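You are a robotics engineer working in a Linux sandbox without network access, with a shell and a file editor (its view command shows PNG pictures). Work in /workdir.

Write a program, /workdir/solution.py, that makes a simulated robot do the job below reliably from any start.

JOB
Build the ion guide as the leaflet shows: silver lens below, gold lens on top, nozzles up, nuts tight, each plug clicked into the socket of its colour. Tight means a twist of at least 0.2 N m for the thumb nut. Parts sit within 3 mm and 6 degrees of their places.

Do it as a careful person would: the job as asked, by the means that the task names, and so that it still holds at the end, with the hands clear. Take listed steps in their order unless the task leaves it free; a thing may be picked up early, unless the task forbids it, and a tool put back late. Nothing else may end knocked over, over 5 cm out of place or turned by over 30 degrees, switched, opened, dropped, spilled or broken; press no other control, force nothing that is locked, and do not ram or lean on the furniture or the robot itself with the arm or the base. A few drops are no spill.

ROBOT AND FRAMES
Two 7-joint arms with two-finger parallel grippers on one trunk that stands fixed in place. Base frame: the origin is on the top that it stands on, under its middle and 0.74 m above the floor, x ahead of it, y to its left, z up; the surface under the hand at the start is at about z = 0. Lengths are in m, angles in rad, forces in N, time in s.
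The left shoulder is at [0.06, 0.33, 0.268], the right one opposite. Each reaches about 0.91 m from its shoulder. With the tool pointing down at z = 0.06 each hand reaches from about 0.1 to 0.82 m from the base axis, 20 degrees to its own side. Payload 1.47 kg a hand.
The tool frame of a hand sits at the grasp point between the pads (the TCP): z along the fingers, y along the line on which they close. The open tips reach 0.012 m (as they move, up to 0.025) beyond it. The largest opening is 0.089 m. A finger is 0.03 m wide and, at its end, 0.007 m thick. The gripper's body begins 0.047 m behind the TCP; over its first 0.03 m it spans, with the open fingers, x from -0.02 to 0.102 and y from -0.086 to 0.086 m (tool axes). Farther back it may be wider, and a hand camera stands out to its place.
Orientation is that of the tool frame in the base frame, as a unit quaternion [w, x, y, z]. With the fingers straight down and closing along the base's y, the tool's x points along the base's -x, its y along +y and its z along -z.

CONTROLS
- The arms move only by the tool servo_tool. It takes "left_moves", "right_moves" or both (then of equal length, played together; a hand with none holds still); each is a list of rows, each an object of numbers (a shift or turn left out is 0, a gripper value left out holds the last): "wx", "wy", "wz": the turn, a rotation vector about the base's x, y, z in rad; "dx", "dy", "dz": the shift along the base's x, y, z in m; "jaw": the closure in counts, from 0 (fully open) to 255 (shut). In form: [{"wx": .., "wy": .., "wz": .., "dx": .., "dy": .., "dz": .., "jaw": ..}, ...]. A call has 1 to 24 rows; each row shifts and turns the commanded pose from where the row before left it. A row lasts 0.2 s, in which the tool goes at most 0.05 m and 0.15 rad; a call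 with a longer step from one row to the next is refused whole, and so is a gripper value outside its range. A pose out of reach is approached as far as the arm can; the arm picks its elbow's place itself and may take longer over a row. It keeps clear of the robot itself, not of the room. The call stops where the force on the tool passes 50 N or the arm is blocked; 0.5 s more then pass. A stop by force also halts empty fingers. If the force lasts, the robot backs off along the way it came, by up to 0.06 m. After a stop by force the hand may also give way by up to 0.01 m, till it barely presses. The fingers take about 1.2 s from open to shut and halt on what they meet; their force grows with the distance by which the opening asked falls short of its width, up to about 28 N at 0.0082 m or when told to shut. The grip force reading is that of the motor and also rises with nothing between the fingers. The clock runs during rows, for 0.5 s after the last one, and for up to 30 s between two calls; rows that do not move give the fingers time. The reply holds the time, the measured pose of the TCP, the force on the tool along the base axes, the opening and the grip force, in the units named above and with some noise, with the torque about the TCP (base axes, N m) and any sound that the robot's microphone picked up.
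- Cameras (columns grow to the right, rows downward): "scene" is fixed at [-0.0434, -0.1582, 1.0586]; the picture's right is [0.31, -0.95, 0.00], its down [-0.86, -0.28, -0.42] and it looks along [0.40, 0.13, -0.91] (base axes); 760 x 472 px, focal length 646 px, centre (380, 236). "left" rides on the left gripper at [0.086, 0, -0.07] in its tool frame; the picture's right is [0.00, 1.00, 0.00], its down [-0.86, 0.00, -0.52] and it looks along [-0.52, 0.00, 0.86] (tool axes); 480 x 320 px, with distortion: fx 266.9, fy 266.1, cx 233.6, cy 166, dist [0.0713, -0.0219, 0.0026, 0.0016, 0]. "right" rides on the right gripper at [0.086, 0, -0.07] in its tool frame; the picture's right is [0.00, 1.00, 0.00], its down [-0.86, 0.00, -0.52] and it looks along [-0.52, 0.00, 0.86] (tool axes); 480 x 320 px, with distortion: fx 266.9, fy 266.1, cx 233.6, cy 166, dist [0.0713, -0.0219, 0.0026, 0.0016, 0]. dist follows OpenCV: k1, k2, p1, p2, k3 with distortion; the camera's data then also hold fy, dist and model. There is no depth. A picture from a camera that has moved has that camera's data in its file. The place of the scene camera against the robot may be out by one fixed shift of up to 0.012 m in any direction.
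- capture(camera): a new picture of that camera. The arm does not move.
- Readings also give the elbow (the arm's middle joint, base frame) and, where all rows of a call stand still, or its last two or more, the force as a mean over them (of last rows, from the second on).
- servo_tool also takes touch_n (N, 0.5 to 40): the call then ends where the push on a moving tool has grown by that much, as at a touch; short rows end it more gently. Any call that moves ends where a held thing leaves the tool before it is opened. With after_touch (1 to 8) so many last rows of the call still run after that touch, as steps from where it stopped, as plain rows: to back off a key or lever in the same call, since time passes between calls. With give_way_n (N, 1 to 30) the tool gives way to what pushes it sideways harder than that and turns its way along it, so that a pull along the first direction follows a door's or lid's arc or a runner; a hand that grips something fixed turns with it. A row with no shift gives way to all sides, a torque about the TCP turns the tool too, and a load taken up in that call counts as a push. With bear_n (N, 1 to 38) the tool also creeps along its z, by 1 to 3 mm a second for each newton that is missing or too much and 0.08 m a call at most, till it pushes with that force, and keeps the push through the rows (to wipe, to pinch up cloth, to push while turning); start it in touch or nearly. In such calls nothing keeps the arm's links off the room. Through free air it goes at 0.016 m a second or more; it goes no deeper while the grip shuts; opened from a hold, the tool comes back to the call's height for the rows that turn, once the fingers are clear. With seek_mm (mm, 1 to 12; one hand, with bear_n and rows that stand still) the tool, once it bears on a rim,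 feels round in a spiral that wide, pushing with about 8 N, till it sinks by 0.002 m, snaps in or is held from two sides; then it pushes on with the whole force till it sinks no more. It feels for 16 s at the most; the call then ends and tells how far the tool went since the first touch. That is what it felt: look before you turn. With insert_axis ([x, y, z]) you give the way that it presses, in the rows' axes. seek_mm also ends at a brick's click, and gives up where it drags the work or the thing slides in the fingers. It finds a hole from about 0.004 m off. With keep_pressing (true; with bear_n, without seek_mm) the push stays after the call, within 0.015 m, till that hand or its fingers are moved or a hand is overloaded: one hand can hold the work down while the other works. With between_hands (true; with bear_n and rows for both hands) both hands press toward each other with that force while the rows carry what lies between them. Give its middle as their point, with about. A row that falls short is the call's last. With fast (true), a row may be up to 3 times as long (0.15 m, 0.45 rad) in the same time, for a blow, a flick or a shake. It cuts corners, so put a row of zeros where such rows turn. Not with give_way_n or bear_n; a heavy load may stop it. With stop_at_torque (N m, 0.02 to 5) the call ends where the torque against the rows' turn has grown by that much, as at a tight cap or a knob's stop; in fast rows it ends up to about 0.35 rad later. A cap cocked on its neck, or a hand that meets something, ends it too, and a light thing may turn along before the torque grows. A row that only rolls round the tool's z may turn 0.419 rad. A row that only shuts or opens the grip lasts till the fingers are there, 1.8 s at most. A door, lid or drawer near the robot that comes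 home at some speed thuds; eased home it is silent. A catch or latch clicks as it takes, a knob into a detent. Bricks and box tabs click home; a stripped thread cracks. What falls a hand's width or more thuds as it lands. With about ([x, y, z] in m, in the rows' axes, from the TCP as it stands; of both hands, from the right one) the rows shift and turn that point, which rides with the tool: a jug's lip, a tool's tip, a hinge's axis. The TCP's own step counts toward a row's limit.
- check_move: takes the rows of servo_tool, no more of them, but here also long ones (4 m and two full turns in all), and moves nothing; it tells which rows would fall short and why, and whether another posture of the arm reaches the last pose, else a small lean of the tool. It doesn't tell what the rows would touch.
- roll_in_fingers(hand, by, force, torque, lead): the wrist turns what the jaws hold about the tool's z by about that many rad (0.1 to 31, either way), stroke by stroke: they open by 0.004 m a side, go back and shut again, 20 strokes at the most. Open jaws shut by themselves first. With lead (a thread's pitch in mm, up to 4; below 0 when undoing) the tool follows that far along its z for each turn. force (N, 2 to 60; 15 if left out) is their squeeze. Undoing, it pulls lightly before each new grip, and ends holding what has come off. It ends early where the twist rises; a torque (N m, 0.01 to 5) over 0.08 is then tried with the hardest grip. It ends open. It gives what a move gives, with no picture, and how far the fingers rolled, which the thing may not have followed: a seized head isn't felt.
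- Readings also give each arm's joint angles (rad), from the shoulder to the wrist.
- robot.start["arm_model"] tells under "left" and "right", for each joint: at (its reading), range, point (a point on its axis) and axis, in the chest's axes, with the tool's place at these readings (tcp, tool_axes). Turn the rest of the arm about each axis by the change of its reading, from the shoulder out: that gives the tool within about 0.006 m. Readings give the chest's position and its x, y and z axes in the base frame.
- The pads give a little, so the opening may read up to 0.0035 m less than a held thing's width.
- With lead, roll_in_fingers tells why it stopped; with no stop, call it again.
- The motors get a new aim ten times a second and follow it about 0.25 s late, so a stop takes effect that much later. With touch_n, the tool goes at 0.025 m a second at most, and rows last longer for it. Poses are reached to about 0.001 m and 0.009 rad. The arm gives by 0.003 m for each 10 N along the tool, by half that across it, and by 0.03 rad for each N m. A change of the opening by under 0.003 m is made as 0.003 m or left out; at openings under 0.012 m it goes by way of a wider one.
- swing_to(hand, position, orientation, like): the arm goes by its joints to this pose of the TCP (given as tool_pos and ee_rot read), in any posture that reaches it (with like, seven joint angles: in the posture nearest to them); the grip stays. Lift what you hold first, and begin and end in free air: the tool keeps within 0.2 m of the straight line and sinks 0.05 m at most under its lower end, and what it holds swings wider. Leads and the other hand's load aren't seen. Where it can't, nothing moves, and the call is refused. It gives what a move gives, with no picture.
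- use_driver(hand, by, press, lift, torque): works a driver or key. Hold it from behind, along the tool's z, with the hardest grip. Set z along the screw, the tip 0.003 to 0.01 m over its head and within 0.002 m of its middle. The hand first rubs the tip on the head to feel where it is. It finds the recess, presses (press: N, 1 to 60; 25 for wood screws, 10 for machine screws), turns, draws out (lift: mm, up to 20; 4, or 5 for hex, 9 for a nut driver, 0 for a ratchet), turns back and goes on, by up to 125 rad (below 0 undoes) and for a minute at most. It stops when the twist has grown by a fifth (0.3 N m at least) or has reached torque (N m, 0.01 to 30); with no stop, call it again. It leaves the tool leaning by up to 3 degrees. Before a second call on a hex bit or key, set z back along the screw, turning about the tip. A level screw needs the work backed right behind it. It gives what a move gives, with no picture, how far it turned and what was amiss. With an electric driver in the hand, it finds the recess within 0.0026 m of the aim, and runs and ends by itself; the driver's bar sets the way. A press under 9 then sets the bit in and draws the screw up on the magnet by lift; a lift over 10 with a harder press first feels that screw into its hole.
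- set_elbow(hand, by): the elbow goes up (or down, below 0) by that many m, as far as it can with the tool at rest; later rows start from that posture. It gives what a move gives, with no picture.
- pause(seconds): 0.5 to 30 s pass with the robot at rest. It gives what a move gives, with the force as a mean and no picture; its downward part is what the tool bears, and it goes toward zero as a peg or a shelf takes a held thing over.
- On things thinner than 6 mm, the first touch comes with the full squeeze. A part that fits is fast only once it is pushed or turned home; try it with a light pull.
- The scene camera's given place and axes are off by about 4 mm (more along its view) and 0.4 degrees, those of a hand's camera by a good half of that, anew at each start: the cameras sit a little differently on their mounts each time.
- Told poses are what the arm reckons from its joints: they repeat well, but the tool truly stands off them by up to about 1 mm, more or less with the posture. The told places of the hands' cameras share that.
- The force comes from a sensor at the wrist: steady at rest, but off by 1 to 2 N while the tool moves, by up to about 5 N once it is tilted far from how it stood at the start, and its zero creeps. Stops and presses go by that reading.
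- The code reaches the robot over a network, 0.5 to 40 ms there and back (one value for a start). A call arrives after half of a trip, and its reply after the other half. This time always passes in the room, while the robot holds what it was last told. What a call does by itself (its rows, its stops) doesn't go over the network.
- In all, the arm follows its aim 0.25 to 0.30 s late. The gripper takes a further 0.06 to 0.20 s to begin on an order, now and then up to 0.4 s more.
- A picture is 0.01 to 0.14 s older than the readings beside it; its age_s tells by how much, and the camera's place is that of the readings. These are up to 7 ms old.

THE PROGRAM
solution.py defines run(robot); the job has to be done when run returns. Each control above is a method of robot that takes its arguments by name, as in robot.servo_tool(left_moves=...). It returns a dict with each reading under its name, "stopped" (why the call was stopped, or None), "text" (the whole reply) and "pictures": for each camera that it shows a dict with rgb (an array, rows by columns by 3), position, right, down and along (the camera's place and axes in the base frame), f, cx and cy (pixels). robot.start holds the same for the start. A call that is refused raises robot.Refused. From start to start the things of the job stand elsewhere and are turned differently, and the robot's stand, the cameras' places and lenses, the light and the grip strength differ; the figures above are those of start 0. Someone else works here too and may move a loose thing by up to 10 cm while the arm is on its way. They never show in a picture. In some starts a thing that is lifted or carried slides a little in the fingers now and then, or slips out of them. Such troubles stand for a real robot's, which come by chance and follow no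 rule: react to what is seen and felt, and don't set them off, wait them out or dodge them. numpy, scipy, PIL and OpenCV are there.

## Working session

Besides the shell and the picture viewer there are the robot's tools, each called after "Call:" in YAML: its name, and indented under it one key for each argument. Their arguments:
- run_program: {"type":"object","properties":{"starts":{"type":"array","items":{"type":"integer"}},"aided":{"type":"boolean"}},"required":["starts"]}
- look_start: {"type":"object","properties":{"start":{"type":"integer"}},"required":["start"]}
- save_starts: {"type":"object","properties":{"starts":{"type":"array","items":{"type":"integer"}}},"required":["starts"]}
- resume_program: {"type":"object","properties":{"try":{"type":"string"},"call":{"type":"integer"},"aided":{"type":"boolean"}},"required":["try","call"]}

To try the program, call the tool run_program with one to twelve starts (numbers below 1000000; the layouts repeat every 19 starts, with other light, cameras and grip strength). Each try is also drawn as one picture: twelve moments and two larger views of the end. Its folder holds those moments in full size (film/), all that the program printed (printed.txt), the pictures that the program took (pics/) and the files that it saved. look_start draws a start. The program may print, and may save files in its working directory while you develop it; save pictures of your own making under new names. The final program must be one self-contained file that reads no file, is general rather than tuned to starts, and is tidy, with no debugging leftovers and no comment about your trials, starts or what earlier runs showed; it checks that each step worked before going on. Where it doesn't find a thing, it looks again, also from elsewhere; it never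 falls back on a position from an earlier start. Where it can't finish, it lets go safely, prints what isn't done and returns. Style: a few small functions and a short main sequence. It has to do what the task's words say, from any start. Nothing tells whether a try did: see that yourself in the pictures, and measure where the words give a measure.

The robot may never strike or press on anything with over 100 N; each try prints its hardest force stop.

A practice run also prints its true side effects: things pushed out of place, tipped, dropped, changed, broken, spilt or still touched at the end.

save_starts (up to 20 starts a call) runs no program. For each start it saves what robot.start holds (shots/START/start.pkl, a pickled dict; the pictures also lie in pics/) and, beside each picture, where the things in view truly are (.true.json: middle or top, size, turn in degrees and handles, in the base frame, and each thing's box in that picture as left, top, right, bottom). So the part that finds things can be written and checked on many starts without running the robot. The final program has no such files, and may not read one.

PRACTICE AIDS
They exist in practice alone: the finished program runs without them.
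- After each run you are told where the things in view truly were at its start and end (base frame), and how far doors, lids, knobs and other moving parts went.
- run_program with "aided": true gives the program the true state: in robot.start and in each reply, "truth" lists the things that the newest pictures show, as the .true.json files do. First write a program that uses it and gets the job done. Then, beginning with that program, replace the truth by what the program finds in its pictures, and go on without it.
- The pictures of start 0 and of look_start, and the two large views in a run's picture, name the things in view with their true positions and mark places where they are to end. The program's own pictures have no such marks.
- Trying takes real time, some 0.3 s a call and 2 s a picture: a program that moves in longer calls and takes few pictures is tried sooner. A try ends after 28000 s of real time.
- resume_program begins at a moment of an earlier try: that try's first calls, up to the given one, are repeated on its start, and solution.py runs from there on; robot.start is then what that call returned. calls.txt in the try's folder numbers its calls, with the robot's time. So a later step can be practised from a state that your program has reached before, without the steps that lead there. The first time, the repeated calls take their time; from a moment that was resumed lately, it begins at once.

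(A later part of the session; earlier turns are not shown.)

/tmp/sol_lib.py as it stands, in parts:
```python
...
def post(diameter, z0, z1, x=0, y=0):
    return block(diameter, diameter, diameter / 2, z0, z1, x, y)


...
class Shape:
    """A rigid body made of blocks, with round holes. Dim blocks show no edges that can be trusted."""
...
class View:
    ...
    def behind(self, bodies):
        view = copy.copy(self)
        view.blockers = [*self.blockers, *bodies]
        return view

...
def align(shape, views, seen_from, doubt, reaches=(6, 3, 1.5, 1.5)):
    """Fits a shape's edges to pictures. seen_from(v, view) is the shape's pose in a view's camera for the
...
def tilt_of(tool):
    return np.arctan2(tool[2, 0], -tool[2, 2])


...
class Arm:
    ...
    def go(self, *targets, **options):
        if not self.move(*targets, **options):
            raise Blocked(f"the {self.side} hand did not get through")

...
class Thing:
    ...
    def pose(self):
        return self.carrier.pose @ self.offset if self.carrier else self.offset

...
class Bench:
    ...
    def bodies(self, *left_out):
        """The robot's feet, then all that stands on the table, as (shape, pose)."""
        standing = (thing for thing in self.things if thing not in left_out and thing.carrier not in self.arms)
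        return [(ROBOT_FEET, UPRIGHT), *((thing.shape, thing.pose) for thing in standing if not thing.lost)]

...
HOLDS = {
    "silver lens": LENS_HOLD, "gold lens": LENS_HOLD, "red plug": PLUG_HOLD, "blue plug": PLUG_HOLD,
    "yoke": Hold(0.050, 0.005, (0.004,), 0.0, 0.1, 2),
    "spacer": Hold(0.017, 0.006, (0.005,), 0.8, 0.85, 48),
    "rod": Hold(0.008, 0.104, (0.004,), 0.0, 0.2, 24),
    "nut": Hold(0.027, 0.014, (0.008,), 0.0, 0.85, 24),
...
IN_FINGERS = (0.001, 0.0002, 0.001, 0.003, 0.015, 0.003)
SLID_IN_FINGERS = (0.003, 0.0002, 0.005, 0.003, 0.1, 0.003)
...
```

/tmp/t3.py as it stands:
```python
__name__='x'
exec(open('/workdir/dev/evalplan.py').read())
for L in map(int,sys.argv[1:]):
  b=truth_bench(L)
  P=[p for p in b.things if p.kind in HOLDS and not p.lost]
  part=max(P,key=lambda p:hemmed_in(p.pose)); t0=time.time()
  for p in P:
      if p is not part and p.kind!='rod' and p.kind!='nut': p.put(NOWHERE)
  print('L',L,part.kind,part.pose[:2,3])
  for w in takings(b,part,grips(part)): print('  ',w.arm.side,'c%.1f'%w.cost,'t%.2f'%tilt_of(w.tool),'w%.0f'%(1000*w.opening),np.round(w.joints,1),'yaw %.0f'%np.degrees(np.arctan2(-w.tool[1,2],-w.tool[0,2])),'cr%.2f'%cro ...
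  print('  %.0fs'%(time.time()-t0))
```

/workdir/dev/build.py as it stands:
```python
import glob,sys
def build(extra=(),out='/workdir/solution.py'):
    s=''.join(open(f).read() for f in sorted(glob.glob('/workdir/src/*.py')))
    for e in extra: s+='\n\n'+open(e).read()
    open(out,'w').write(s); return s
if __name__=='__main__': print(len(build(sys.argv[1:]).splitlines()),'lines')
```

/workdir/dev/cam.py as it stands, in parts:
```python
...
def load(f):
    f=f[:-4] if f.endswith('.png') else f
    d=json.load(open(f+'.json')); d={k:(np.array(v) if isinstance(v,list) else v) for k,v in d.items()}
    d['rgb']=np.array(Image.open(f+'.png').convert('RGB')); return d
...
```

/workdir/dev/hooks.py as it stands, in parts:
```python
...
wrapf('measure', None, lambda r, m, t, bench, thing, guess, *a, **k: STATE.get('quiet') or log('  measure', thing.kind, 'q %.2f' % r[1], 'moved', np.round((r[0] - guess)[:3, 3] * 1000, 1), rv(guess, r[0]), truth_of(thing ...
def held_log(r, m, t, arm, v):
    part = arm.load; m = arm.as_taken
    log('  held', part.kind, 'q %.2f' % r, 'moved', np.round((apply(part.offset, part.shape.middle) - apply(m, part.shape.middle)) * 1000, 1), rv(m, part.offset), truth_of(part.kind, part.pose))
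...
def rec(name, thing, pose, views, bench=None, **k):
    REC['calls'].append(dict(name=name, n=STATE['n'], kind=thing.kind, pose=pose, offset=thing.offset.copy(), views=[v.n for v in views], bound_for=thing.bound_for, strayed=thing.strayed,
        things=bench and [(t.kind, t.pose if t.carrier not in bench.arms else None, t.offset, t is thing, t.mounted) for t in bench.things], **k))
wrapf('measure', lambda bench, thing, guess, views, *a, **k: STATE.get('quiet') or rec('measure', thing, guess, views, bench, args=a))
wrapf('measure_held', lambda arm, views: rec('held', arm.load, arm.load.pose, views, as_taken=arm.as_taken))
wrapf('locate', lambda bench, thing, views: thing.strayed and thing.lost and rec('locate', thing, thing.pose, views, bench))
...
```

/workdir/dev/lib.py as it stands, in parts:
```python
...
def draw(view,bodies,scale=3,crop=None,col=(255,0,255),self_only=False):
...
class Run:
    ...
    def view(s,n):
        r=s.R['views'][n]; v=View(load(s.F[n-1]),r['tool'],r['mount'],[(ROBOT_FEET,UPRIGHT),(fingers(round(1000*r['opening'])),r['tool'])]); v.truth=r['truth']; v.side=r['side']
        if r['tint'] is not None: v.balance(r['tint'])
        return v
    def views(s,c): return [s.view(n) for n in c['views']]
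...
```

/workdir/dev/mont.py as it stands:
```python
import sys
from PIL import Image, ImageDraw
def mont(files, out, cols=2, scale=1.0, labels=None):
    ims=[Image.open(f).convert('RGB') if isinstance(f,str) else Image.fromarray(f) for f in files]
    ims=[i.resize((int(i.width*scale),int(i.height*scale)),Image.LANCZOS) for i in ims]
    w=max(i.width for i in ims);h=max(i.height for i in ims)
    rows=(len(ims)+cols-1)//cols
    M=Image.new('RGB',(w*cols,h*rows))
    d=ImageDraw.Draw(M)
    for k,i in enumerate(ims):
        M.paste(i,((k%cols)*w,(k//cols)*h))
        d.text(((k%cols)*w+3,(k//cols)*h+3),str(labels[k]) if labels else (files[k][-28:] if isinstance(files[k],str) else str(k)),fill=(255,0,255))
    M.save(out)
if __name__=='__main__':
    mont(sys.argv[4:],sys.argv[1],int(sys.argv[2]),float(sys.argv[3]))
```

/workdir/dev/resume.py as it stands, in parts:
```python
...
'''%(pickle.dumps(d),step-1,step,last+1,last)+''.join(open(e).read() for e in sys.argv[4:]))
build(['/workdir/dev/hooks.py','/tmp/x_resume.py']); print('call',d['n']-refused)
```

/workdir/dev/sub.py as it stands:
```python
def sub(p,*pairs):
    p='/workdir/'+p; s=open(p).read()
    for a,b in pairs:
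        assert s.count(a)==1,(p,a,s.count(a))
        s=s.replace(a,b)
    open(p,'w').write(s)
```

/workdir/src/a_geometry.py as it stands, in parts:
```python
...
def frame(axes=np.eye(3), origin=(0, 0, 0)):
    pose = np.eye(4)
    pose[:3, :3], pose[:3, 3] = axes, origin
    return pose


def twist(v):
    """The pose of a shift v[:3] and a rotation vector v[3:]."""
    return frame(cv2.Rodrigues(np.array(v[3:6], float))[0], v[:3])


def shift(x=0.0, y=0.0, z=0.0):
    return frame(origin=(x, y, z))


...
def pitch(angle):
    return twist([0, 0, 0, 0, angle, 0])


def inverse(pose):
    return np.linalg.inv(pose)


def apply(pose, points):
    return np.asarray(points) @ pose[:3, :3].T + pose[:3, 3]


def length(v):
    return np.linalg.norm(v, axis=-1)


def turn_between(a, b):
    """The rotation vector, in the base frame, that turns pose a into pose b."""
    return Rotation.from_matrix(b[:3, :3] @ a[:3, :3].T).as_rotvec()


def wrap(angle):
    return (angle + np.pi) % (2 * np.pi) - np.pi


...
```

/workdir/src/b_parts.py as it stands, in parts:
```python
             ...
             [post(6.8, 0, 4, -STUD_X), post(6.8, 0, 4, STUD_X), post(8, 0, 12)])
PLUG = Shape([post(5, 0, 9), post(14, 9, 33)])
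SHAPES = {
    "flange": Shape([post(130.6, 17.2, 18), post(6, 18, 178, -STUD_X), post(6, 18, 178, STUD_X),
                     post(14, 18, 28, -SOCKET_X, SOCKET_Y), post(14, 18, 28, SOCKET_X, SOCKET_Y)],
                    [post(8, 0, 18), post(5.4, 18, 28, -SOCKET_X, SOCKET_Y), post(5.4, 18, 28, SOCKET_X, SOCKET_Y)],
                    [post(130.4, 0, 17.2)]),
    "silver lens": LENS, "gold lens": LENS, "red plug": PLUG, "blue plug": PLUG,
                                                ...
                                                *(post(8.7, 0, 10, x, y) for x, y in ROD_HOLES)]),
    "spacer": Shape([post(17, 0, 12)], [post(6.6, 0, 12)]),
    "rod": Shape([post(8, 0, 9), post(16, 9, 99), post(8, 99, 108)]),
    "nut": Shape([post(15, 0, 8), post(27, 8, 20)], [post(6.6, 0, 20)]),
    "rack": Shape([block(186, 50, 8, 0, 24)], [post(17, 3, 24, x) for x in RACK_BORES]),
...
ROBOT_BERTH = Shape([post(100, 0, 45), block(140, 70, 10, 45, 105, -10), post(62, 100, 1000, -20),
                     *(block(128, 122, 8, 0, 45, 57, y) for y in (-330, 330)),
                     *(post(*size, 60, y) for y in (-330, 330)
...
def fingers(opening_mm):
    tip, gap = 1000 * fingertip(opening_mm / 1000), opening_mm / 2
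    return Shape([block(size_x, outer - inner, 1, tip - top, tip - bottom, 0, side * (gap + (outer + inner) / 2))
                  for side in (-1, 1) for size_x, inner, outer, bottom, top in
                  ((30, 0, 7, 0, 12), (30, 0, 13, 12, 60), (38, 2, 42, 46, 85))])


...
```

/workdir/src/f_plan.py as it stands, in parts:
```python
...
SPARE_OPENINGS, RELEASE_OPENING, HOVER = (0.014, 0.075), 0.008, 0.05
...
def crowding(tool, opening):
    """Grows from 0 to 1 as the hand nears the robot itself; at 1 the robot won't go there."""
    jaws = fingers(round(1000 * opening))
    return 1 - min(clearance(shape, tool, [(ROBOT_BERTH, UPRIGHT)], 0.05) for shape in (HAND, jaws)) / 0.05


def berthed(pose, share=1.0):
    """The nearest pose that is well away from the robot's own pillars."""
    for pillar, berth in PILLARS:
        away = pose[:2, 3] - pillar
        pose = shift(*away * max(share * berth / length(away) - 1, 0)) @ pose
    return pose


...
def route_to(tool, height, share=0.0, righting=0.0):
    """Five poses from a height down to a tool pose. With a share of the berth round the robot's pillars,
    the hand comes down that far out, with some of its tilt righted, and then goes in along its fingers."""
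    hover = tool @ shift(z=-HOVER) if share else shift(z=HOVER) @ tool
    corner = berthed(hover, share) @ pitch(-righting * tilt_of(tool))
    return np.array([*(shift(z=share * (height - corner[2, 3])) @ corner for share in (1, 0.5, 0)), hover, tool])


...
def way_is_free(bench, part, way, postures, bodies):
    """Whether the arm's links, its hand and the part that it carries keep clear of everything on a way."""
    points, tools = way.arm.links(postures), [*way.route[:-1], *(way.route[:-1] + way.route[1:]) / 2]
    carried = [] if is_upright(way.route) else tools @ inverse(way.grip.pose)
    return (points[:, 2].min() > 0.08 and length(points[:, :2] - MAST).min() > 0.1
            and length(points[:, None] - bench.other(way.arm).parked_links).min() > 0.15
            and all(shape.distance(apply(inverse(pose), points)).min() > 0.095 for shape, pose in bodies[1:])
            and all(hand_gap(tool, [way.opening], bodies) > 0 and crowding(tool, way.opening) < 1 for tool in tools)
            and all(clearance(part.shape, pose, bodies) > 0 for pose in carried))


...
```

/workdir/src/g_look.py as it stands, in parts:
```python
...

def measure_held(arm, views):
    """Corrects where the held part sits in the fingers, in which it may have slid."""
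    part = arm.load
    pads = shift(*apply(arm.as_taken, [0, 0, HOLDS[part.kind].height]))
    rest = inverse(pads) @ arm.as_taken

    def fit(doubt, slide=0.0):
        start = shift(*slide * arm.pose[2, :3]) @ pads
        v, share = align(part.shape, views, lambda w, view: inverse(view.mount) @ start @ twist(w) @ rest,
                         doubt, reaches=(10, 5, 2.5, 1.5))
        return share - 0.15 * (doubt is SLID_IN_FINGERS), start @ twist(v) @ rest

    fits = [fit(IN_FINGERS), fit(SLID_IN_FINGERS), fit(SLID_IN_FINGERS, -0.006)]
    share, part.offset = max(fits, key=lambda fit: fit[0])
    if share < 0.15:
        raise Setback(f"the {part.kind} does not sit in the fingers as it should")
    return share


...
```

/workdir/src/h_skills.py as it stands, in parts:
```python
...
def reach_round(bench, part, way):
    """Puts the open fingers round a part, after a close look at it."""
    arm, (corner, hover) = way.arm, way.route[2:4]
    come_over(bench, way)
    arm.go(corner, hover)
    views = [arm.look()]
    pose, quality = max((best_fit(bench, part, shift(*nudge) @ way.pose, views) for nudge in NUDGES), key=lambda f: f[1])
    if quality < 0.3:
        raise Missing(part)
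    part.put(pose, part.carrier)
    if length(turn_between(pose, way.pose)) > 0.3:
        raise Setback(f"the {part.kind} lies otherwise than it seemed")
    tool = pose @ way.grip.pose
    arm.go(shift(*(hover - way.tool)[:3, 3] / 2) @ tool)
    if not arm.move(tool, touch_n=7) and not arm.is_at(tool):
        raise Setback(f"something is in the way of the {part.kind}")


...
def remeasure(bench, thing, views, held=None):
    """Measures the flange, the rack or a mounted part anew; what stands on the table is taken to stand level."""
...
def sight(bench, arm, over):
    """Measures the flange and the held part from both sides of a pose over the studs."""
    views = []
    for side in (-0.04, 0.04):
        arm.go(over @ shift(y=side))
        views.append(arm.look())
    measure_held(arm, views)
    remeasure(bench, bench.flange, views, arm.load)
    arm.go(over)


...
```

```bash
cd /workdir && python - <<'E'
exec(open('/workdir/dev/sub.py').read())
sub('src/f_plan.py',('''    hover = tool @ shift(z=-HOVER) if share else shift(z=HOVER) @ tool
    corner = berthed(hover, share) @ pitch(-righting * tilt_of(tool))
''','''    righted = pitch(-righting * tilt_of(tool) / 3)
    hover = tool @ shift(z=-HOVER) @ righted if share else shift(z=HOVER) @ tool
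    corner = berthed(hover, share) @ righted @ righted
'''),
("[*way.route[:-1], *(way.route[:-1] + way.route[1:]) / 2]","[*way.route[:-1], *map(halfway, way.route, way.route[1:])]"))
sub('src/a_geometry.py',('''def wrap(angle):''','''def halfway(a, b):
    return frame(twist([0, 0, 0, *turn_between(a, b) / 2])[:3, :3] @ a[:3, :3], (a + b)[:3, 3] / 2)


def wrap(angle):'''))
sub('src/h_skills.py',("    arm.go(shift(*(hover - way.tool)[:3, 3] / 2) @ tool)\n","    arm.go(pose @ inverse(way.pose) @ halfway(hover, way.tool))\n"))
E
cat > /tmp/t7.py <<'E'
__name__='x'
exec(open('/workdir/dev/evalplan.py').read())
r=Run('021_start51')
for c in r.calls:
    if c['name']=='measure' and c['kind']=='spacer':
        v=r.views(c)[0]; T=v.tool@shift(z=.05); P=(apply(T,fingers(17).skin)-[.06,.33,0])*1000; P=P[P[:,2]<45]
        print(v.side,T[:3,3],tilt_of(T),crowding(T,.031),crowding(T,.017),P[length(P[:,:2]).argmin()],P[P[:,1].argmax()])
        Q=(apply(T,fingers(31).skin)-[.06,.33,0])*1000; Q=Q[Q[:,1]>-64]; print(Q[Q[:,2].argsort()][:4], Q[Q[:,0].argsort()][:3])
E
python /tmp/t7.py; python /tmp/t3.py 16
```

```text
right [0.1205 0.2431 0.0272] 0.9671956269884652 1.1180206528125016 0.9830697184469241 [ 36.3549 -65.4189  24.4028] [ 85.7847 -40.9969  43.6869]
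[[ 53.9791 -62.8608   1.0289]
 [ 57.186  -63.61     3.2993]
 [ 52.2437 -61.8592   3.8107]
 [ 50.2434 -61.4038   6.7861]] [[ 36.9241 -61.2501  25.6495]
 [ 38.2422 -58.6714  24.6387]
 [ 40.2424 -59.1268  21.6633]]
left [0.1222 0.2432 0.0264] 0.9716360367107212 1.12024965339977 0.9853004856695149 [ 38.0166 -65.3042  23.704 ] [ 87.5311 -40.8911  42.7808]
[[ 55.5368 -62.7339   0.2534]
 [ 58.7537 -63.4842   2.5092]
 [ 53.8137 -61.7337   3.0434]
 [ 51.8267 -61.2799   6.0279]] [[ 38.5912 -61.136   24.9503]
 [ 39.9048 -58.5567  23.935 ]
 [ 41.8918 -59.0106  20.9505]]
L 16 spacer [0.032 0.252]
   left c4.0 t-0.60 w88 [ 1.9 -0.9  0.   2.6  0.   1.7  0.1] yaw -103 cr0.99 top -0.18
   left c3.9 t-0.68 w88 [ 1.8 -0.9  0.   2.6  0.   1.7  0.1] yaw -96 cr0.96 top -0.20
  26s
```

```bash
cd /workdir && sed -i 's/block(128, 122, 8, 0, 45, 57, y)/block(128, 116, 2, 0, 45, 57, y)/' src/b_parts.py && cat > /tmp/t8.py <<'E'
exec(open('/workdir/dev/lib.py').read())
RODS={'old':SHAPES['rod']}
for nm,d,h in (('c5.4x2',5.4,2),('c5.4x3',5.4,3),('c6x1.5',6,1.5)):
    RODS[nm]=Shape([post(d,0,108),post(8,h,108-h),post(16,9,99)])
RODS['topdisc']=Shape([post(5.4,107.9,108),post(16,9,99)],dim=[post(8,2,106),post(5.3,0,107.8)])
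res={k:[] for k in RODS}
for rn in sorted(glob.glob('/workdir/runs/023_*')):
  r=Run(rn)
  for i,c in enumerate(r.calls):
    if c['name']!='held' or c['kind']!='rod': continue
    things=r.calls[i+1]['things']; B=[(SHAPES[k],p) for k,p,o,me,m in things if p is not None and p[2,3]>-1]
    V=[v.behind(B) for v in r.views(c)]; T=[t for t in V[-1].truth if t['name']=='pole rod']
    pads=shift(*apply(c['as_taken'],[0,0,.104])); rest=inverse(pads)@c['as_taken']
    for nm,S in RODS.items():
        o=[]
        for doubt,sl in ((IN_FINGERS,0),(SLID_IN_FINGERS,0),(SLID_IN_FINGERS,-.006)):
            start=shift(*sl*V[-1].tool[2,:3])@pads
            w,q=align(S,V,lambda w,view: inverse(view.mount)@start@twist(w)@rest,doubt,reaches=(10,5,2.5,1.5))
            m=apply(V[-1].tool@start@twist(w)@rest,S.middle); t=min(T,key=lambda t:length(m-t['centre'])); e=(m-t['centre'])*1000@V[-1].tool[:3,:3]
            o.append([q,*e,w[4]])
        res[nm].append(o)
for nm,o in res.items():
    o=np.array(o); print(nm,len(o),'q',o[:,0,0].mean().round(2),o[:,0,0].min().round(2),'err',o[:,0,1:].mean(0).round(3),o[:,0,1:].std(0).round(3),'slid gain max',np.sort(o[:,1:,0].max(1)-o[:,0,0])[-4:].round(2))
E
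python /tmp/t8.py
```

```text
old 44 q 0.67 0.5 err [-0.935 -0.125 -0.31   0.018] [0.843 0.36  0.527 0.012] slid gain max [0.1  0.1  0.11 0.14]
c5.4x2 44 q 0.76 0.62 err [-1.131 -0.128 -0.313  0.015] [0.815 0.365 0.496 0.009] slid gain max [0.09 0.09 0.13 0.16]
c5.4x3 44 q 0.73 0.51 err [-1.082 -0.125 -0.252  0.015] [0.706 0.362 0.461 0.009] slid gain max [0.1  0.12 0.17 0.17]
c6x1.5 44 q 0.68 0.49 err [-1.101 -0.126 -0.205  0.016] [0.785 0.361 0.475 0.009] slid gain max [0.11 0.16 0.17 0.17]
topdisc 44 q 0.83 0.63 err [-1.143 -0.126 -0.282  0.016] [0.802 0.364 0.523 0.009] slid gain max [0.13 0.14 0.16 0.21]
```

```bash
cd /workdir && cat >> /tmp/t8.py <<'E'
for nm in ('old','c5.4x2','topdisc'):
    o=np.array(res[nm]); g=o[:,1:,0].max(1)-o[:,0,0]
    print(nm,'wrong z:',[(round(x[1:,0].max()-x[0,0],2),round(x[1+x[1:,0].argmax(),3],1)) for x in o if abs(x[1+x[1:,0].argmax(),3])>1.5])
    print('   top gains',[np.round(o[i,1+o[i,1:,0].argmax()],2).tolist() for i in np.argsort(g)[-3:]], 'free: err',o[:,1,1:].mean(0).round(3),o[:,1,1:].std(0).round(3))
E
python /tmp/t8.py | tail -6 | sed 's/np.float[0-9]*//g'; python - <<'E'
import glob,collections
H=collections.defaultdict(list)
for f in sorted(glob.glob('/workdir/runs/023_*/log.txt')):
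    k=None
    for l in open(f):
        if ' MOUNT ' in l: k=' '.join(l.split()[3:5]).replace(' left','').replace(' right','').split()[-1]; H[k].append(0)
        elif ' PICK ' in l: k=None
        elif k and "'touch_n': 6" in l: H[k][-1]+=1
for k,v in H.items(): print(k,v)
E
```

```text
old wrong z: [((0.02), (3.7)), ((-0.0), (5.0)), ((0.01), (2.8)), ((0.05), (6.0)), ((-0.18), (5.9)), ((0.1), (4.4)), ((0.06), (3.2)), ((0.04), (5.4)), ((0.05), (5.2)), ((0.09), (6.8)), ((0.07), (6.7)), ((0.11), (3.5)), ((0.05), (6.0)), ((-0.05), (8.4)), ((0.05), (4.9)), ((0.03), (6.2)), ((0.09), (6.6)), ((0.14), (2.9)), ((0.01), (2.4)), ((0.04), (2.4)), ((0.04), (2.3)), ((0.1), (3.5)), ((0.01), (5.3)), ((-0.0), (5.4)), ((0.08), (3.4)), ((0.07), (5.8)), ((0.01), (2.2)), ((0.1), (3.8)), ((0.06), (6.2)), ((0.03), (6.0)), ((-0.02), (4.0)), ((0.07), (6.8))]
   top gains [[0.65, -0.74, -0.39, 3.78, 0.07], [0.7, -2.66, -0.32, 3.54, 0.03], [0.81, -2.33, -0.13, 2.93, 0.03]] free: err [-1.071 -0.114  1.498  0.046] [1.7   0.366 1.524 0.037]
c5.4x2 wrong z: [((0.16), (2.0)), ((0.07), (2.4)), ((0.09), (1.5)), ((0.06), (1.5)), ((0.06), (2.2)), ((0.13), (-2.1)), ((0.04), (1.5)), ((0.05), (1.8)), ((0.03), (2.0)), ((0.09), (2.8)), ((0.0), (1.8))]
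   top gains [[0.75, 1.89, -0.69, 2.78, 0.13], [0.75, -1.77, -0.1, -2.07, 0.06], [0.86, 0.69, -0.12, 1.97, 0.09]] free: err [-1.303 -0.118  0.888  0.034] [0.944 0.368 0.865 0.023]
topdisc wrong z: [((0.21), (2.2)), ((-0.13), (1.8)), ((0.03), (2.5)), ((0.03), (1.6)), ((0.04), (2.0)), ((0.06), (2.2)), ((0.13), (-2.5)), ((0.0), (1.6)), ((0.04), (1.9)), ((0.03), (1.6)), ((0.03), (1.9)), ((0.16), (2.7)), ((-0.01), (2.0))]
   top gains [[0.86, -0.29, -0.4, 1.33, 0.06], [0.9, 1.09, -0.65, 2.73, 0.11], [0.95, 0.92, -0.13, 2.15, 0.1]] free: err [-1.282 -0.118  1.062  0.038] [0.963 0.368 0.946 0.023]
plug [1, 1, 3, 1, 3, 1, 9, 3, 1, 1, 3, 25, 1]
lens [1, 1, 1, 1, 4, 1, 1, 1, 1]
spacer [1, 4, 1, 1, 1, 1, 4, 2, 1, 1, 1, 1, 1, 1, 1, 1, 1, 1, 1]
yoke [1, 1, 1, 1, 1, 1, 0, 1, 1, 1, 1]
rod [1, 1, 1, 1, 8, 1, 1, 3, 1, 3, 1, 3, 1, 3, 1, 1, 1, 1, 1, 3, 3, 1]
nut [3, 3, 3, 9, 1, 1]
```

```bash
cd /workdir && python - <<'E'
exec(open('/workdir/dev/sub.py').read())
sub('src/b_parts.py',('"rod": Shape([post(8, 0, 9), post(16, 9, 99), post(8, 99, 108)]),','"rod": Shape([post(5.4, 0, 108), post(8, 2, 106), post(16, 9, 99)]),'))
sub('src/g_look.py',('''def measure_held(arm, views):
    """Corrects where the held part sits in the fingers, in which it may have slid."""
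    part = arm.load
    pads = shift(*apply(arm.as_taken, [0, 0, HOLDS[part.kind].height]))
    rest = inverse(pads) @ arm.as_taken

    def fit(doubt, slide=0.0):
        start = shift(*slide * arm.pose[2, :3]) @ pads
        v, share = align(part.shape, views, lambda w, view: inverse(view.mount) @ start @ twist(w) @ rest,
                         doubt, reaches=(10, 5, 2.5, 1.5))
        return share - 0.15 * (doubt is SLID_IN_FINGERS), start @ twist(v) @ rest

    fits = [fit(IN_FINGERS), fit(SLID_IN_FINGERS), fit(SLID_IN_FINGERS, -0.006)]
''','''def measure_held(bench, arm, views):
    """Corrects where the held part sits in the fingers; it takes clear signs to believe that it has slid."""
    part, views = arm.load, [view.behind(bench.bodies()[1:]) for view in views]

    def fit(offset, doubt, handicap):
        pads = shift(*apply(offset, [0, 0, HOLDS[part.kind].height]))
        rest = inverse(pads) @ offset
        v, share = align(part.shape, views, lambda w, view: inverse(view.mount) @ pads @ twist(w) @ rest,
                         doubt, reaches=(10, 5, 2.5, 1.5))
        return share - handicap, pads @ twist(v) @ rest

    slid = shift(*-0.006 * arm.pose[2, :3]) @ arm.as_taken
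    fits = [fit(arm.as_taken, IN_FINGERS, 0.0), *(fit(start, SLID_IN_FINGERS, 0.17) for start in (arm.as_taken, slid))]
'''))
sub('src/h_skills.py',("    measure_held(arm, views)\n    remeasure(bench, bench.flange","    measure_held(bench, arm, views)\n    remeasure(bench, bench.flange"),("            measure_held(arm, views)","            measure_held(bench, arm, views)"))
sub('dev/hooks.py',("def held_log(r, m, t, arm, v):","def held_log(r, m, t, bench, arm, v):"),("lambda arm, views: rec('held', arm.load, arm.load.pose, views, as_taken","lambda bench, arm, views: rec('held', arm.load, arm.load.pose, views, bench, as_taken"))
E
awk '/STEP 1 /,/RECOVER \(|does not click/' runs/023_start73/log.txt | awk '/MOUNT/,/RECOVER/' | cut -c1-170 | sed 's/Tz [-0-9.]* //' | awk 'NR<12 || /held/ || NR>74' | head -40
```

```text
184 270 MOUNT blue plug right c1.5 w22 tilt -0.77 at [ 0.306 -0.238  0.048] J[-0.3 -0.6  0.   2.5  0.6  1.7  0.9]
185 274    . swing r    -> [ 306.3 -238.2  302. ] F [1.4, -0.6, -0.4] w 0.0136  
187 275    . servo r [ 38.2  11.7 -74.6]   -> [ 344.7 -226.6  227.5] F [1.3, -0.7, -0.3] w 0.0136  
190 277    . servo r [-76.5 -23.4   0. ]   -> [ 267.9 -249.8  227.2] F [1.3, -0.7, -0.5] w 0.0136  
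192 278   held blue plug q 0.50 moved [-5.2  0.   6.1] [-0.    -0.001  0.   ] 
192 278   measure flange q 0.81 moved [ 0.2  0.2 -0.1] [-0.001  0.001  0.005] err [ 0.3  0.3 -0.1] tilt 0 yaw 2.0
193 279    . servo r [38.2 11.7 -0. ]   -> [ 306.  -238.   227.1] F [1.3, -0.6, -0.4] w 0.0136  
194 280    . servo r [   3.    -7.4 -161. ]   -> [ 308.9 -245.5   66.2] F [1.6, -0.6, -0.3] w 0.0136  
196 281   held blue plug q 0.49 moved [-3.9  0.   4.5] [-0.    -0.059  0.   ] 
197 282    . servo r [-0.9  2.8 -2.6]   -> [ 308.3 -243.5   63.5] F [1.2, -0.5, -0.5] w 0.0136  
198 284    . servo r [  0.   0. -10.]  {'touch_n': 6} -> [ 308.2 -243.2   59.4] F [1.3, -0.5, -0.3] w 0.0136 STOP touch {'stopped in row 5 (right hand)': "the for
222 307   held blue plug q 0.52 moved [-0.6  0.  -0. ] [-0.    -0.001  0.   ] 
248 332   held blue plug q 0.52 moved [-3.9  0.   4.4] [-0.    -0.044  0.   ] 
264 348    . servo r [-4.   0.8 -0.6]   -> [ 306.1 -242.5   62.8] F [1.5, -0.8, -0.5] w 0.0136  
265 350    . servo r [  0.   0. -10.]  {'touch_n': 6} -> [ 305.8 -242.3   59.1] F [1.3, -0.8, 0.2] w 0.0136 STOP touch {'stopped in row 5 (right hand)': "the force
266 351    . servo r [0. 0. 5.]   -> [ 305.6 -242.3   63.7] F [1.3, -0.6, -0.7] w 0.0136  
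267 351    . servo r [ 3.4  1.1 -0.7]   -> [ 309.3 -241.4   63.4] F [1.3, -0.2, -0.6] w 0.0136  
268 353    . servo r [  0.   0. -10.]  {'touch_n': 6} -> [ 309.7 -241.4   58.7] F [1.1, -1.1, 0.4] w 0.0136 STOP touch {'stopped in row 5 (right hand)': "the force
269 354    . servo r [0. 0. 5.]   -> [ 309.7 -241.6   63.3] F [1.2, -0.7, -0.4] w 0.0136  
270 354    . servo r [-1.4 -4.6 -0.3]   -> [ 308.1 -246.1   63.3] F [1.3, -0.5, -0.6] w 0.0136  
271 356    . servo r [  0.   0. -10.]  {'touch_n': 6} -> [ 308.1 -246.4   53.5] F [1.5, -0.9, -0.5] w 0.0136  
272 358    . servo r [  0.   0. -17.]  {'touch_n': 28} -> [ 308.5 -247.    48.8] F [1.8, -2.3, 0.5] w 0.0136 STOP touch {'stopped in row 8 (right hand)': "the for
273 360    . servo r [  0.    0.  -12.4]  {'touch_n': 38} -> [ 309.3 -248.3   44.5] F [-4.2, -4.5, 28.1] w 0.0136  
273 360 RECOVER Setback('the blue plug does not click in')
```

```bash
cd /workdir && awk '$1>=172 && $1<=184 || $1>=273 && $1<=300' runs/023_start73/log.txt | cut -c1-150 | sed 's/Tz [-0-9.]* //' | grep -v swing | head -30; cat > /tmp/t4.py <<'E'
exec(open('/workdir/dev/lib.py').read())
r=Run('023_start73'); ims=[]
H=[c for c in r.calls if c['name']=='held' and 'plug' in c['kind']]
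print([c['n'] for c in H])
for c in [H[0],H[3],H[4],H[-1]]:
    v=r.views(c)[0]; ims.append(draw(v,[(SHAPES['red plug'],v.tool@c['as_taken'])],4,(380,500)))
cv2.imwrite('/workdir/pics/t.png',np.hstack(ims)[...,::-1])
E
python /tmp/t4.py
```

```text
172 253    . servo r [  0.   0. -52.]  {'touch_n': 6} -> [380.9 179.1  26.4] F [0.7, 0.4, 0.6] w 0.0141 STOP touch {'stopped in row 2 (right h
173 254    . servo r [0 0 0] 192  -> [380.9 179.   26.2] F [0.5, 0.2, 0.1] w 0.0224  
174 256    . servo r [  0.    0.  275.6]   -> [380.8 178.8 300.9] F [0.6, -0.1, 0.1] w 0.0224  
174 256 PICK blue plug right c1.0 w28 tilt 0.80 at [0.384 0.173 0.029] J[ 0.9  0.2 -0.2  1.7  0.9  1.2 -1.7]
176 261    . servo r [0 0 0] 175  -> [384.2 172.1 301.2] F [0.8, -1.0, -0.4] w 0.0275  
178 263    . servo r [   0.     0.  -222.6]   -> [384.4 172.4  79.5] F [0.9, -1.1, -0.3] w 0.0275  
180 264   measure blue plug q 0.78 moved [-2.  -0.5 -0. ] [-0.    -0.     0.023] 
181 265    . servo r [ -1.4  -0.2 -25. ]   -> [382.7 172.4  54.9] F [1.2, -0.8, -0.2] w 0.0275  
182 266    . servo r [  0.   0. -25.]  {'touch_n': 7} -> [383.3 172.2  29.6] F [1.2, -0.8, -0.3] w 0.0275  
183 268    . servo r [0 0 0] 255  -> [383.1 172.4  29.5] F [1.2, -0.8, -0.2] w 0.0136  
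184 270    . servo r [  0.    0.  272.6]   -> [382.5 172.  301.1] F [1.1, -0.9, -0.8] w 0.0136  
184 270 MOUNT blue plug right c1.5 w22 tilt -0.77 at [ 0.306 -0.238  0.048] J[-0.3 -0.6  0.   2.5  0.6  1.7  0.9]
273 360    . servo r [  0.    0.  -12.4]  {'touch_n': 38} -> [ 309.3 -248.3   44.5] F [-4.2, -4.5, 28.1] w 0.0136  
273 360 RECOVER Setback('the blue plug does not click in')
274 362    . servo r [  0.    0.  257.5]   -> [ 307.5 -246.5  293.5] F [1.2, -0.6, -0.6] w 0.0136  
274 362 SET_DOWN blue plug right c2.1 w22 tilt 0.80 at [0.188 0.04  0.029] J[ 1.3  0.1 -0.5  1.9  0.6  1.8 -2.3]
277 374    . servo r [   0.     0.  -222.6]   -> [188.8  39.6  79.4] F [0.2, -0.5, 0.5] w 0.0136  
278 376    . servo r [  0.   0. -52.]  {'touch_n': 6} -> [188.8  40.   29.2] F [0.2, -1.1, 1.4] w 0.0136 STOP touch {'stopped in row 2 (right 
279 378    . servo r [0 0 0] 193  -> [188.8  40.   29.2] F [0.4, -1.1, 0.6] w 0.0216  
280 380    . servo r [  0.    0.  272.8]   -> [188.6  40.  302.3] F [0.4, -1.0, 0.8] w 0.0216  
280 380 PICK blue plug right c0.9 w28 tilt 0.80 at [0.188 0.04  0.029] J[ 1.3  0.1 -0.5  1.9  0.6  1.8 -2.3]
282 382    . servo r [0 0 0] 175  -> [189.   40.  301.6] F [0.4, -1.0, 0.5] w 0.0275  
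284 384    . servo r [   0.     0.  -222.6]   -> [188.7  40.1  79.3] F [0.6, -0.8, 0.4] w 0.0275  
286 385   measure blue plug q 0.75 moved [ 5.1  0.4 -0. ] [-0.   -0.   -0.01] 
287 386    . servo r [  5.1   0.1 -25. ]   -> [194.2  39.9  55. ] F [0.4, -0.9, 0.5] w 0.0275  
288 388    . servo r [  0.   0. -25.]  {'touch_n': 7} -> [193.6  39.9  29.4] F [0.4, -0.9, 0.5] w 0.0275  
289 389    . servo r [0 0 0] 255  -> [193.7  39.9  29.4] F [0.3, -1.0, 0.5] w 0.0136  
290 391    . servo r [  0.    0.  272.7]   -> [193.4  39.7 302. ] F [0.4, -0.7, -0.1] w 0.0136  
290 391 MOUNT blue plug right c2.5 w22 tilt -0.77 at [ 0.295 -0.238  0.048] J[-0.5 -1.   0.1  2.7  0.8  1.6  1.3]
293 397    . servo r [ 39.   -8.8 -74.5]   -> [ 333.9 -247.6  227.5] F [1.5, -0.1, -0.2] w 0.0136  
[143, 147, 192, 196, 222, 248, 298, 302]
```

View /workdir/pics/t.png

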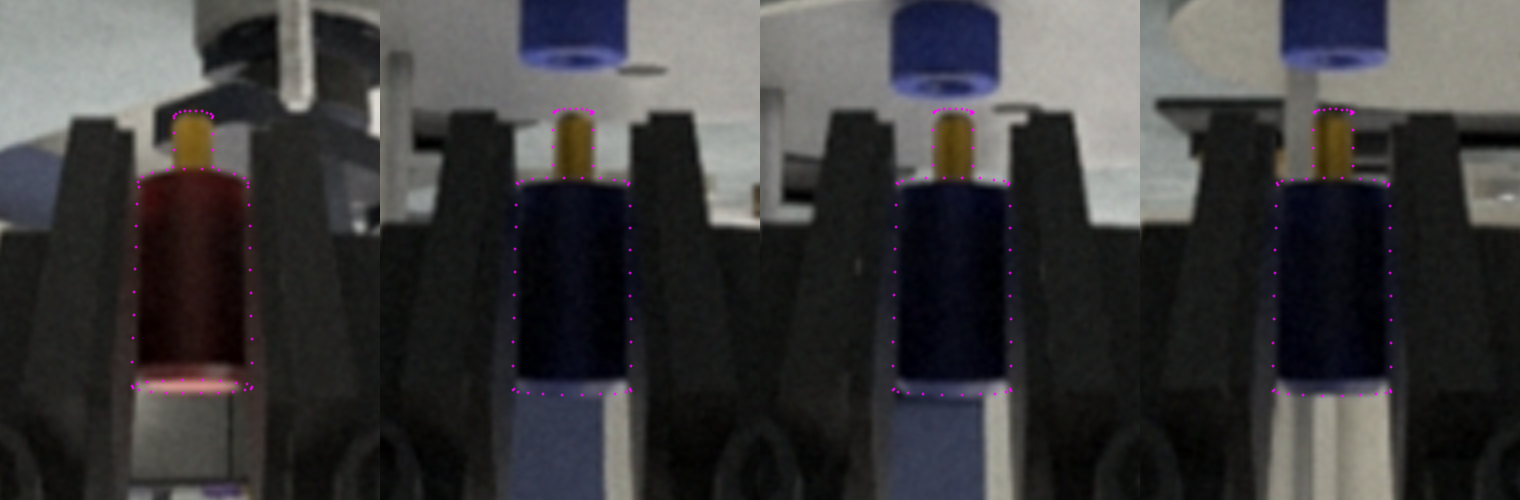

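```bash
cd /workdir && cat > /tmp/t9.py <<'E'
exec(open('/workdir/dev/lib.py').read())
VAR={'plug':{'old':PLUG,
 'c1':Shape([post(5,1,9),post(14,10,32),post(12,9,33),post(3.4,0,9)]),
 'c1 dim':Shape([post(5,1,9),post(14,10,32)],[post(12,9,33),post(3.4,0,9)]),
 'c.6':Shape([post(5,.6,9),post(14,9.6,32.4)]),
 'c.6 13.6':Shape([post(4.8,.6,9),post(13.6,9.6,32.4)]),
 '13.6':Shape([post(4.8,.3,9),post(13.6,9.2,32.7)]),
 '13.3':Shape([post(4.8,.3,9),post(13.3,9.2,32.7)]),
 },
 'spacer':{'old':SHAPES['spacer'],'16.6':Shape([post(16.6,0,12)],[post(6.6,0,12)]),'h8':Shape([post(17,0,12)],[post(8.5,0,12)]),'h9 c':Shape([post(17,.4,11.6)],[post(9.5,0,12)]),'h10.5':Shape([post(17,0,12)],[post(10.5,0,12)])},
 'nut':{'old':SHAPES['nut'],'26.5':Shape([post(15,0,8),post(26.5,8,20)],[post(6.6,0,20)]),'26':Shape([post(15,0,8),post(26,8,20)],[post(6.6,0,20)]),'h9':Shape([post(15,0,8),post(27,8,20)],[post(9,0,20)]),'c':Shape([post(15,0,8),post(27,8.7,19.3)],[post(6.6,0,20)])}}
kind=sys.argv[1]; res={k:[] for k in VAR[kind]}
for rn in sorted(glob.glob('/workdir/runs/023_*')+glob.glob('/workdir/runs/018_*')):
  r=Run(rn); k=0
  for i,c in enumerate(r.calls):
    if c['name']!='held' or kind not in c['kind'] or 'as_taken' not in c and len(c['views'])<2: continue
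    k=0 if len(c['views'])==2 else k+1
    if k>1: continue
    V=r.views(c); A=c.get('as_taken',c['offset'])
    pads=shift(*apply(A,[0,0,HOLDS[c['kind']].height])); rest=inverse(pads)@A
    for nm,S in VAR[kind].items():
        o=[]
        for doubt in (IN_FINGERS,SLID_IN_FINGERS):
            w,q=align(S,V,lambda w,view: inverse(view.mount)@pads@twist(w)@rest,doubt,reaches=(10,5,2.5,1.5))
            o.append([q,1000*(w[:3]@[-.52,0,.86]),1000*(w[:3]@[.86,0,.52]),w[4]])
        res[nm].append(o)
for nm,o in res.items():
    o=np.array(o); print('%-9s'%nm,len(o),'q %.2f min %.2f'%(o[:,0,0].mean(),o[:,0,0].min()),'free q,los,across,pitch',np.median(o[:,1],0).round(2),o[:,1].std(0).round(2),'gain',np.sort(o[:,1,0]-o[:,0,0])[-4:].round(2))
E
export OMP_NUM_THREADS=1 OPENBLAS_NUM_THREADS=1; python /tmp/t9.py plug > /tmp/a.txt & (python /tmp/t9.py spacer; python /tmp/t9.py nut) > /tmp/b.txt; wait; cat /tmp/a.txt /tmp/b.txt
```

```text
old       46 q 0.48 min 0.33 free q,los,across,pitch [ 0.63  3.46 -0.81  0.01] [0.09 2.19 0.46 0.04] gain [0.29 0.29 0.33 0.37]
c1        46 q 0.49 min 0.32 free q,los,across,pitch [ 0.55  1.75 -0.19 -0.  ] [0.06 1.1  0.39 0.03] gain [0.13 0.15 0.18 0.21]
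c1 dim    46 q 0.53 min 0.41 free q,los,across,pitch [0.57 1.11 0.17 0.03] [0.08 0.97 0.33 0.03] gain [0.08 0.09 0.09 0.09]
c.6       46 q 0.51 min 0.36 free q,los,across,pitch [ 0.61  2.04 -0.19  0.03] [0.09 1.55 0.38 0.04] gain [0.19 0.21 0.22 0.23]
c.6 13.6  46 q 0.58 min 0.46 free q,los,across,pitch [ 0.67  1.93 -0.18  0.03] [0.1  1.45 0.41 0.04] gain [0.21 0.22 0.24 0.24]
13.6      46 q 0.61 min 0.45 free q,los,across,pitch [ 0.66  1.91 -0.36  0.04] [0.09 2.03 0.45 0.04] gain [0.22 0.25 0.28 0.32]
13.3      46 q 0.67 min 0.49 free q,los,across,pitch [ 0.71  1.61 -0.29  0.04] [0.08 1.9  0.43 0.04] gain [0.15 0.16 0.16 0.24]
old       55 q 0.83 min 0.32 free q,los,across,pitch [ 0.89  1.1  -0.49 -0.  ] [0.14 0.54 0.23 0.01] gain [0.09 0.09 0.1  0.1 ]
16.6      55 q 0.85 min 0.38 free q,los,across,pitch [ 0.87 -0.18 -0.17 -0.  ] [0.12 0.56 0.25 0.01] gain [0.03 0.03 0.04 0.05]
h8        55 q 0.53 min 0.26 free q,los,across,pitch [ 0.54  1.07 -0.42  0.  ] [0.1  0.58 0.27 0.01] gain [0.09 0.12 0.13 0.14]
h9 c      55 q 0.54 min 0.31 free q,los,across,pitch [ 0.58  1.2  -0.57  0.01] [0.08 0.61 0.23 0.01] gain [0.11 0.12 0.12 0.17]
h10.5     55 q 0.39 min 0.23 free q,los,across,pitch [ 0.43  1.27 -0.55  0.01] [0.09 0.52 0.27 0.01] gain [0.17 0.18 0.2  0.2 ]
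old       17 q 0.65 min 0.13 free q,los,across,pitch [ 0.71  0.84 -0.36  0.02] [0.15 1.11 0.23 0.01] gain [0.15 0.16 0.19 0.19]
26.5      17 q 0.71 min 0.09 free q,los,across,pitch [ 0.76  0.3  -0.17  0.01] [0.15 1.04 0.2  0.01] gain [0.03 0.04 0.04 0.05]
26        17 q 0.74 min 0.08 free q,los,across,pitch [ 0.79 -0.46  0.03 -0.  ] [0.16 0.72 0.25 0.01] gain [0.02 0.02 0.03 0.06]
h9        17 q 0.38 min 0.18 free q,los,across,pitch [ 0.46  1.38 -0.43  0.02] [0.1  0.98 0.17 0.01] gain [0.14 0.15 0.2  0.23]
c         17 q 0.64 min 0.10 free q,los,across,pitch [ 0.69 -0.06 -0.13  0.02] [0.13 1.05 0.3  0.03] gain [0.07 0.08 0.09 0.1 ]
```

```bash
cd /workdir && python - <<'E'
s=open('/tmp/t9.py').read()
a=s.index("VAR={'plug'"); b=s.index(" 'spacer':{")
s=s[:a]+'''VAR={'plug':{
 'a':Shape([post(4.8,1,9),post(13.4,10,32)],[post(11.6,9,33),post(3.2,0,9)]),
 'b':Shape([post(4.8,1,9),post(13.4,9.5,32)]),
 'c':Shape([post(4.8,.7,9),post(13.4,9.2,32)]),
 'd':Shape([post(4.8,.7,9),post(13.4,9.7,32.3)]),
 'e':Shape([post(4.8,1.2,9),post(13.4,9.8,32)]),
 'f':Shape([post(4.6,1,9),post(13.2,9.5,32.4)]),
 },
'''+s[b:]
open('/tmp/t9.py','w').write(s)
E
python /tmp/t9.py plug
```

```text
a         46 q 0.58 min 0.45 free q,los,across,pitch [0.6  0.74 0.23 0.03] [0.09 0.97 0.33 0.03] gain [0.08 0.09 0.09 0.1 ]
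b         46 q 0.70 min 0.52 free q,los,across,pitch [0.69 0.14 0.13 0.05] [0.11 1.61 0.37 0.02] gain [0.1  0.12 0.12 0.16]
c         46 q 0.66 min 0.51 free q,los,across,pitch [ 0.71  0.55 -0.13  0.06] [0.09 1.65 0.38 0.03] gain [0.17 0.17 0.17 0.22]
d         46 q 0.65 min 0.50 free q,los,across,pitch [ 0.69  1.49 -0.03  0.02] [0.11 1.44 0.38 0.04] gain [0.13 0.13 0.14 0.15]
e         46 q 0.68 min 0.42 free q,los,across,pitch [ 0.62 -0.46  0.4   0.02] [0.15 1.55 0.36 0.04] gain [0.06 0.08 0.09 0.11]
f         46 q 0.70 min 0.53 free q,los,across,pitch [ 0.76 -0.26  0.17  0.04] [0.08 1.85 0.43 0.02] gain [0.15 0.15 0.15 0.15]
```

```bash
cd /workdir && python - <<'E'
exec(open('/workdir/dev/sub.py').read())
sub('src/b_parts.py',("PLUG = Shape([post(5, 0, 9), post(14, 9, 33)])","PLUG = Shape([post(4.8, 1, 9), post(13.4, 9.6, 32)])"),
('Shape([post(17, 0, 12)], [post(6.6, 0, 12)])','Shape([post(16.7, 0, 12)], [post(6.6, 0, 12)])'),('post(27, 8, 20)','post(26.3, 8, 20)'))
E
export OMP_NUM_THREADS=1 OPENBLAS_NUM_THREADS=1; cat dev/evalsurvey.py | head -30; (python dev/evalsurvey.py 0 1 2 3 > /tmp/a.txt & python dev/evalsurvey.py 7 9 12 16 > /tmp/b.txt; wait; cat /tmp/a.txt /tmp/b.txt | cut -c1-260); awk '/STEP 16 /,0' runs/023_start59/log.txt | grep "roll_\|measure" | cut -c1-250 | sed 's/{.stopped in.*//' | head -50
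```

```text
__name__='x'; exec(open('/workdir/dev/evalplan.py').read())
cv2.setNumThreads(1)
for i in map(int,sys.argv[1:]):
    V,truth=sviews(i); t0=time.time(); b=blank_bench(i); out=[]
    for th in b.things:
        locate(b,th,V); k=th.kind
        T=[np.array(t['centre'][:2])-([.0965,0] if k=='leaflet' else 0) for t in truth if NAMES[t['name']]==k]
        e=min([length(apply(th.pose,th.shape.middle*(k!='leaflet'))[:2]-t) for t in T],default=-.001)*1000
        q=0 if th.lost else best_fit(b,th,th.pose,best_views(V,th,th.pose))[1]
        if th.lost or e>5 or q<.25: out.append('%s %s e%d q%.2f'%(k,'LOST' if th.lost else '',e,q))
    print(i,'%.0fs'%(time.time()-t0),' | '.join(out),flush=True)
0 16s nut  e5 q0.63 | spacer  e5 q0.56 | red plug  e5 q0.63
1 13s yoke  e5 q0.51
2 13s leaflet  e7 q0.45 | yoke  e5 q0.67 | spacer  e5 q0.43
3 15s leaflet  e5 q0.45
7 14s leaflet  e6 q0.56
9 18s 
12 14s leaflet  e6 q0.30 | yoke  e5 q0.58 | tray  e5 q0.29 | rack  e5 q0.35 | nut  e9 q0.36 | red plug  e6 q0.55 | rod  e5 q0.38 | rod  e5 q0.39 | rod  e5 q0.39
16 13s spacer  e5 q0.51
721 913   measure nut q 0.77 moved [-1.7  0.1 -0. ] [-0. -0.  0.] err [-0.5 -0.3 -0.3] tilt 0 yaw -176.0
724 982    . roll_ l   {'by': 20, 'lead': 1.0, 'torque': 0.35} -> [279.9 131.  194.3] F [-0.3, -0.2, 0.1] Tz -0.01 w 0.0404  {'fingers rolled': 19.548, 'strokes': 7}
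725 1044    . roll_ l   {'by': np.float64(14.912892207070309), 'lead': 1.0, 'torque': 0.35} -> [280.1 130.6 193.2] F [-0.2, -0.3, -0.1] Tz -0.01 w 0.0392  {'fingers rolled': 14.905, 'strokes': 6}
729 1046   measure flange q 0.82 moved [0.4 1.5 0.4] [ 0.    -0.     0.062] err [ 0.5 -0.8  0.4] tilt 0 yaw -91.0
729 1046   measure nut q 0.43 moved [0.1 0.1 1.5] [-0.001  0.001 -0.   ] err [-1.9 -0.7  2.4] tilt 0 yaw 1.0
735 1054   measure nut q 0.68 moved [-0.9 -0.1 -0. ] [-0. -0.  0.] err [-0.5 -1.   0.3] tilt 0 yaw 90.0
738 1121    . roll_ l   {'by': 20, 'lead': 1.0, 'torque': 0.35} -> [278.4  42.2 194.8] F [-0.1, -0.3, -0.3] Tz 0.0 w 0.04  {'fingers rolled': 18.239, 'strokes': 7}
739 1182    . roll_ l   {'by': np.float64(16.113276397268546), 'lead': 1.0, 'torque': 0.35} -> [278.7  41.5 193.4] F [-0.1, -0.4, -0.1] Tz 0.0 w 0.0408  {'fingers rolled': 15.882, 'strokes': 6}
743 1186   measure flange q 0.77 moved [-0.1 -0.2 -0.3] [-0.001 -0.    -0.017] err [ 0.4 -0.9 -0.3] tilt 0 yaw -91.0
743 1186   measure nut q 0.48 moved [0.1 0.1 1.8] [-0.001  0.    -0.   ] err [-1.4 -1.   2.1] tilt 0 yaw -66.0
749 1192   measure nut q 0.76 moved [ 1.   0.4 -0. ] [-0. -0. -0.] err [-0.3 -0.4  0.2] tilt 0 yaw 1.0
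752 1224    . roll_ l   {'by': np.float64(7.8611447379879165), 'lead': 1.0, 'torque': 0.35} -> [280.4 131.  190.1] F [-0.1, -0.1, -0.3] Tz -0.01 w 0.0392 the twist at the wrist rose to the torque asked for {'fingers rolled': 5.166, 'strokes': 4}
756 1227   measure flange q 0.73 moved [-0.8  0.  -0.3] [-0.     0.     0.008] err [-0.4 -0.9 -0.3] tilt 0 yaw -91.0
756 1227   measure nut q 0.44 moved [ 0.  -0.   2.2] [ 0.  0. -0.] err [-1.4 -0.5  2.6] tilt 0 yaw 28.0
762 1233   measure nut q 0.68 moved [ 1.   0.6 -0. ] [ 0. -0. -0.] err [-0.9 -0.5  0.3] tilt 0 yaw -64.0
765 1262    . roll_ l   {'by': np.float64(7.991925243347705), 'lead': 1.0, 'torque': 0.35} -> [278.4  41.1 189.9] F [0.1, -0.1, -0.3] Tz -0.01 w 0.0392 the twist at the wrist rose to the torque asked for {'fingers rolled': 3.124, 'strokes': 4}
769 1265   measure flange q 0.93 moved [ 1.5 -1.1  0.2] [ 0.     0.    -0.008] err [ 1.1 -2.1  0.2] tilt 0 yaw -91.0
769 1265   measure nut q 0.50 moved [-0.   0.   0.7] [-0. -0.  0.] err [ 0.3 -1.7  0.9] tilt 0 yaw 92.0
```

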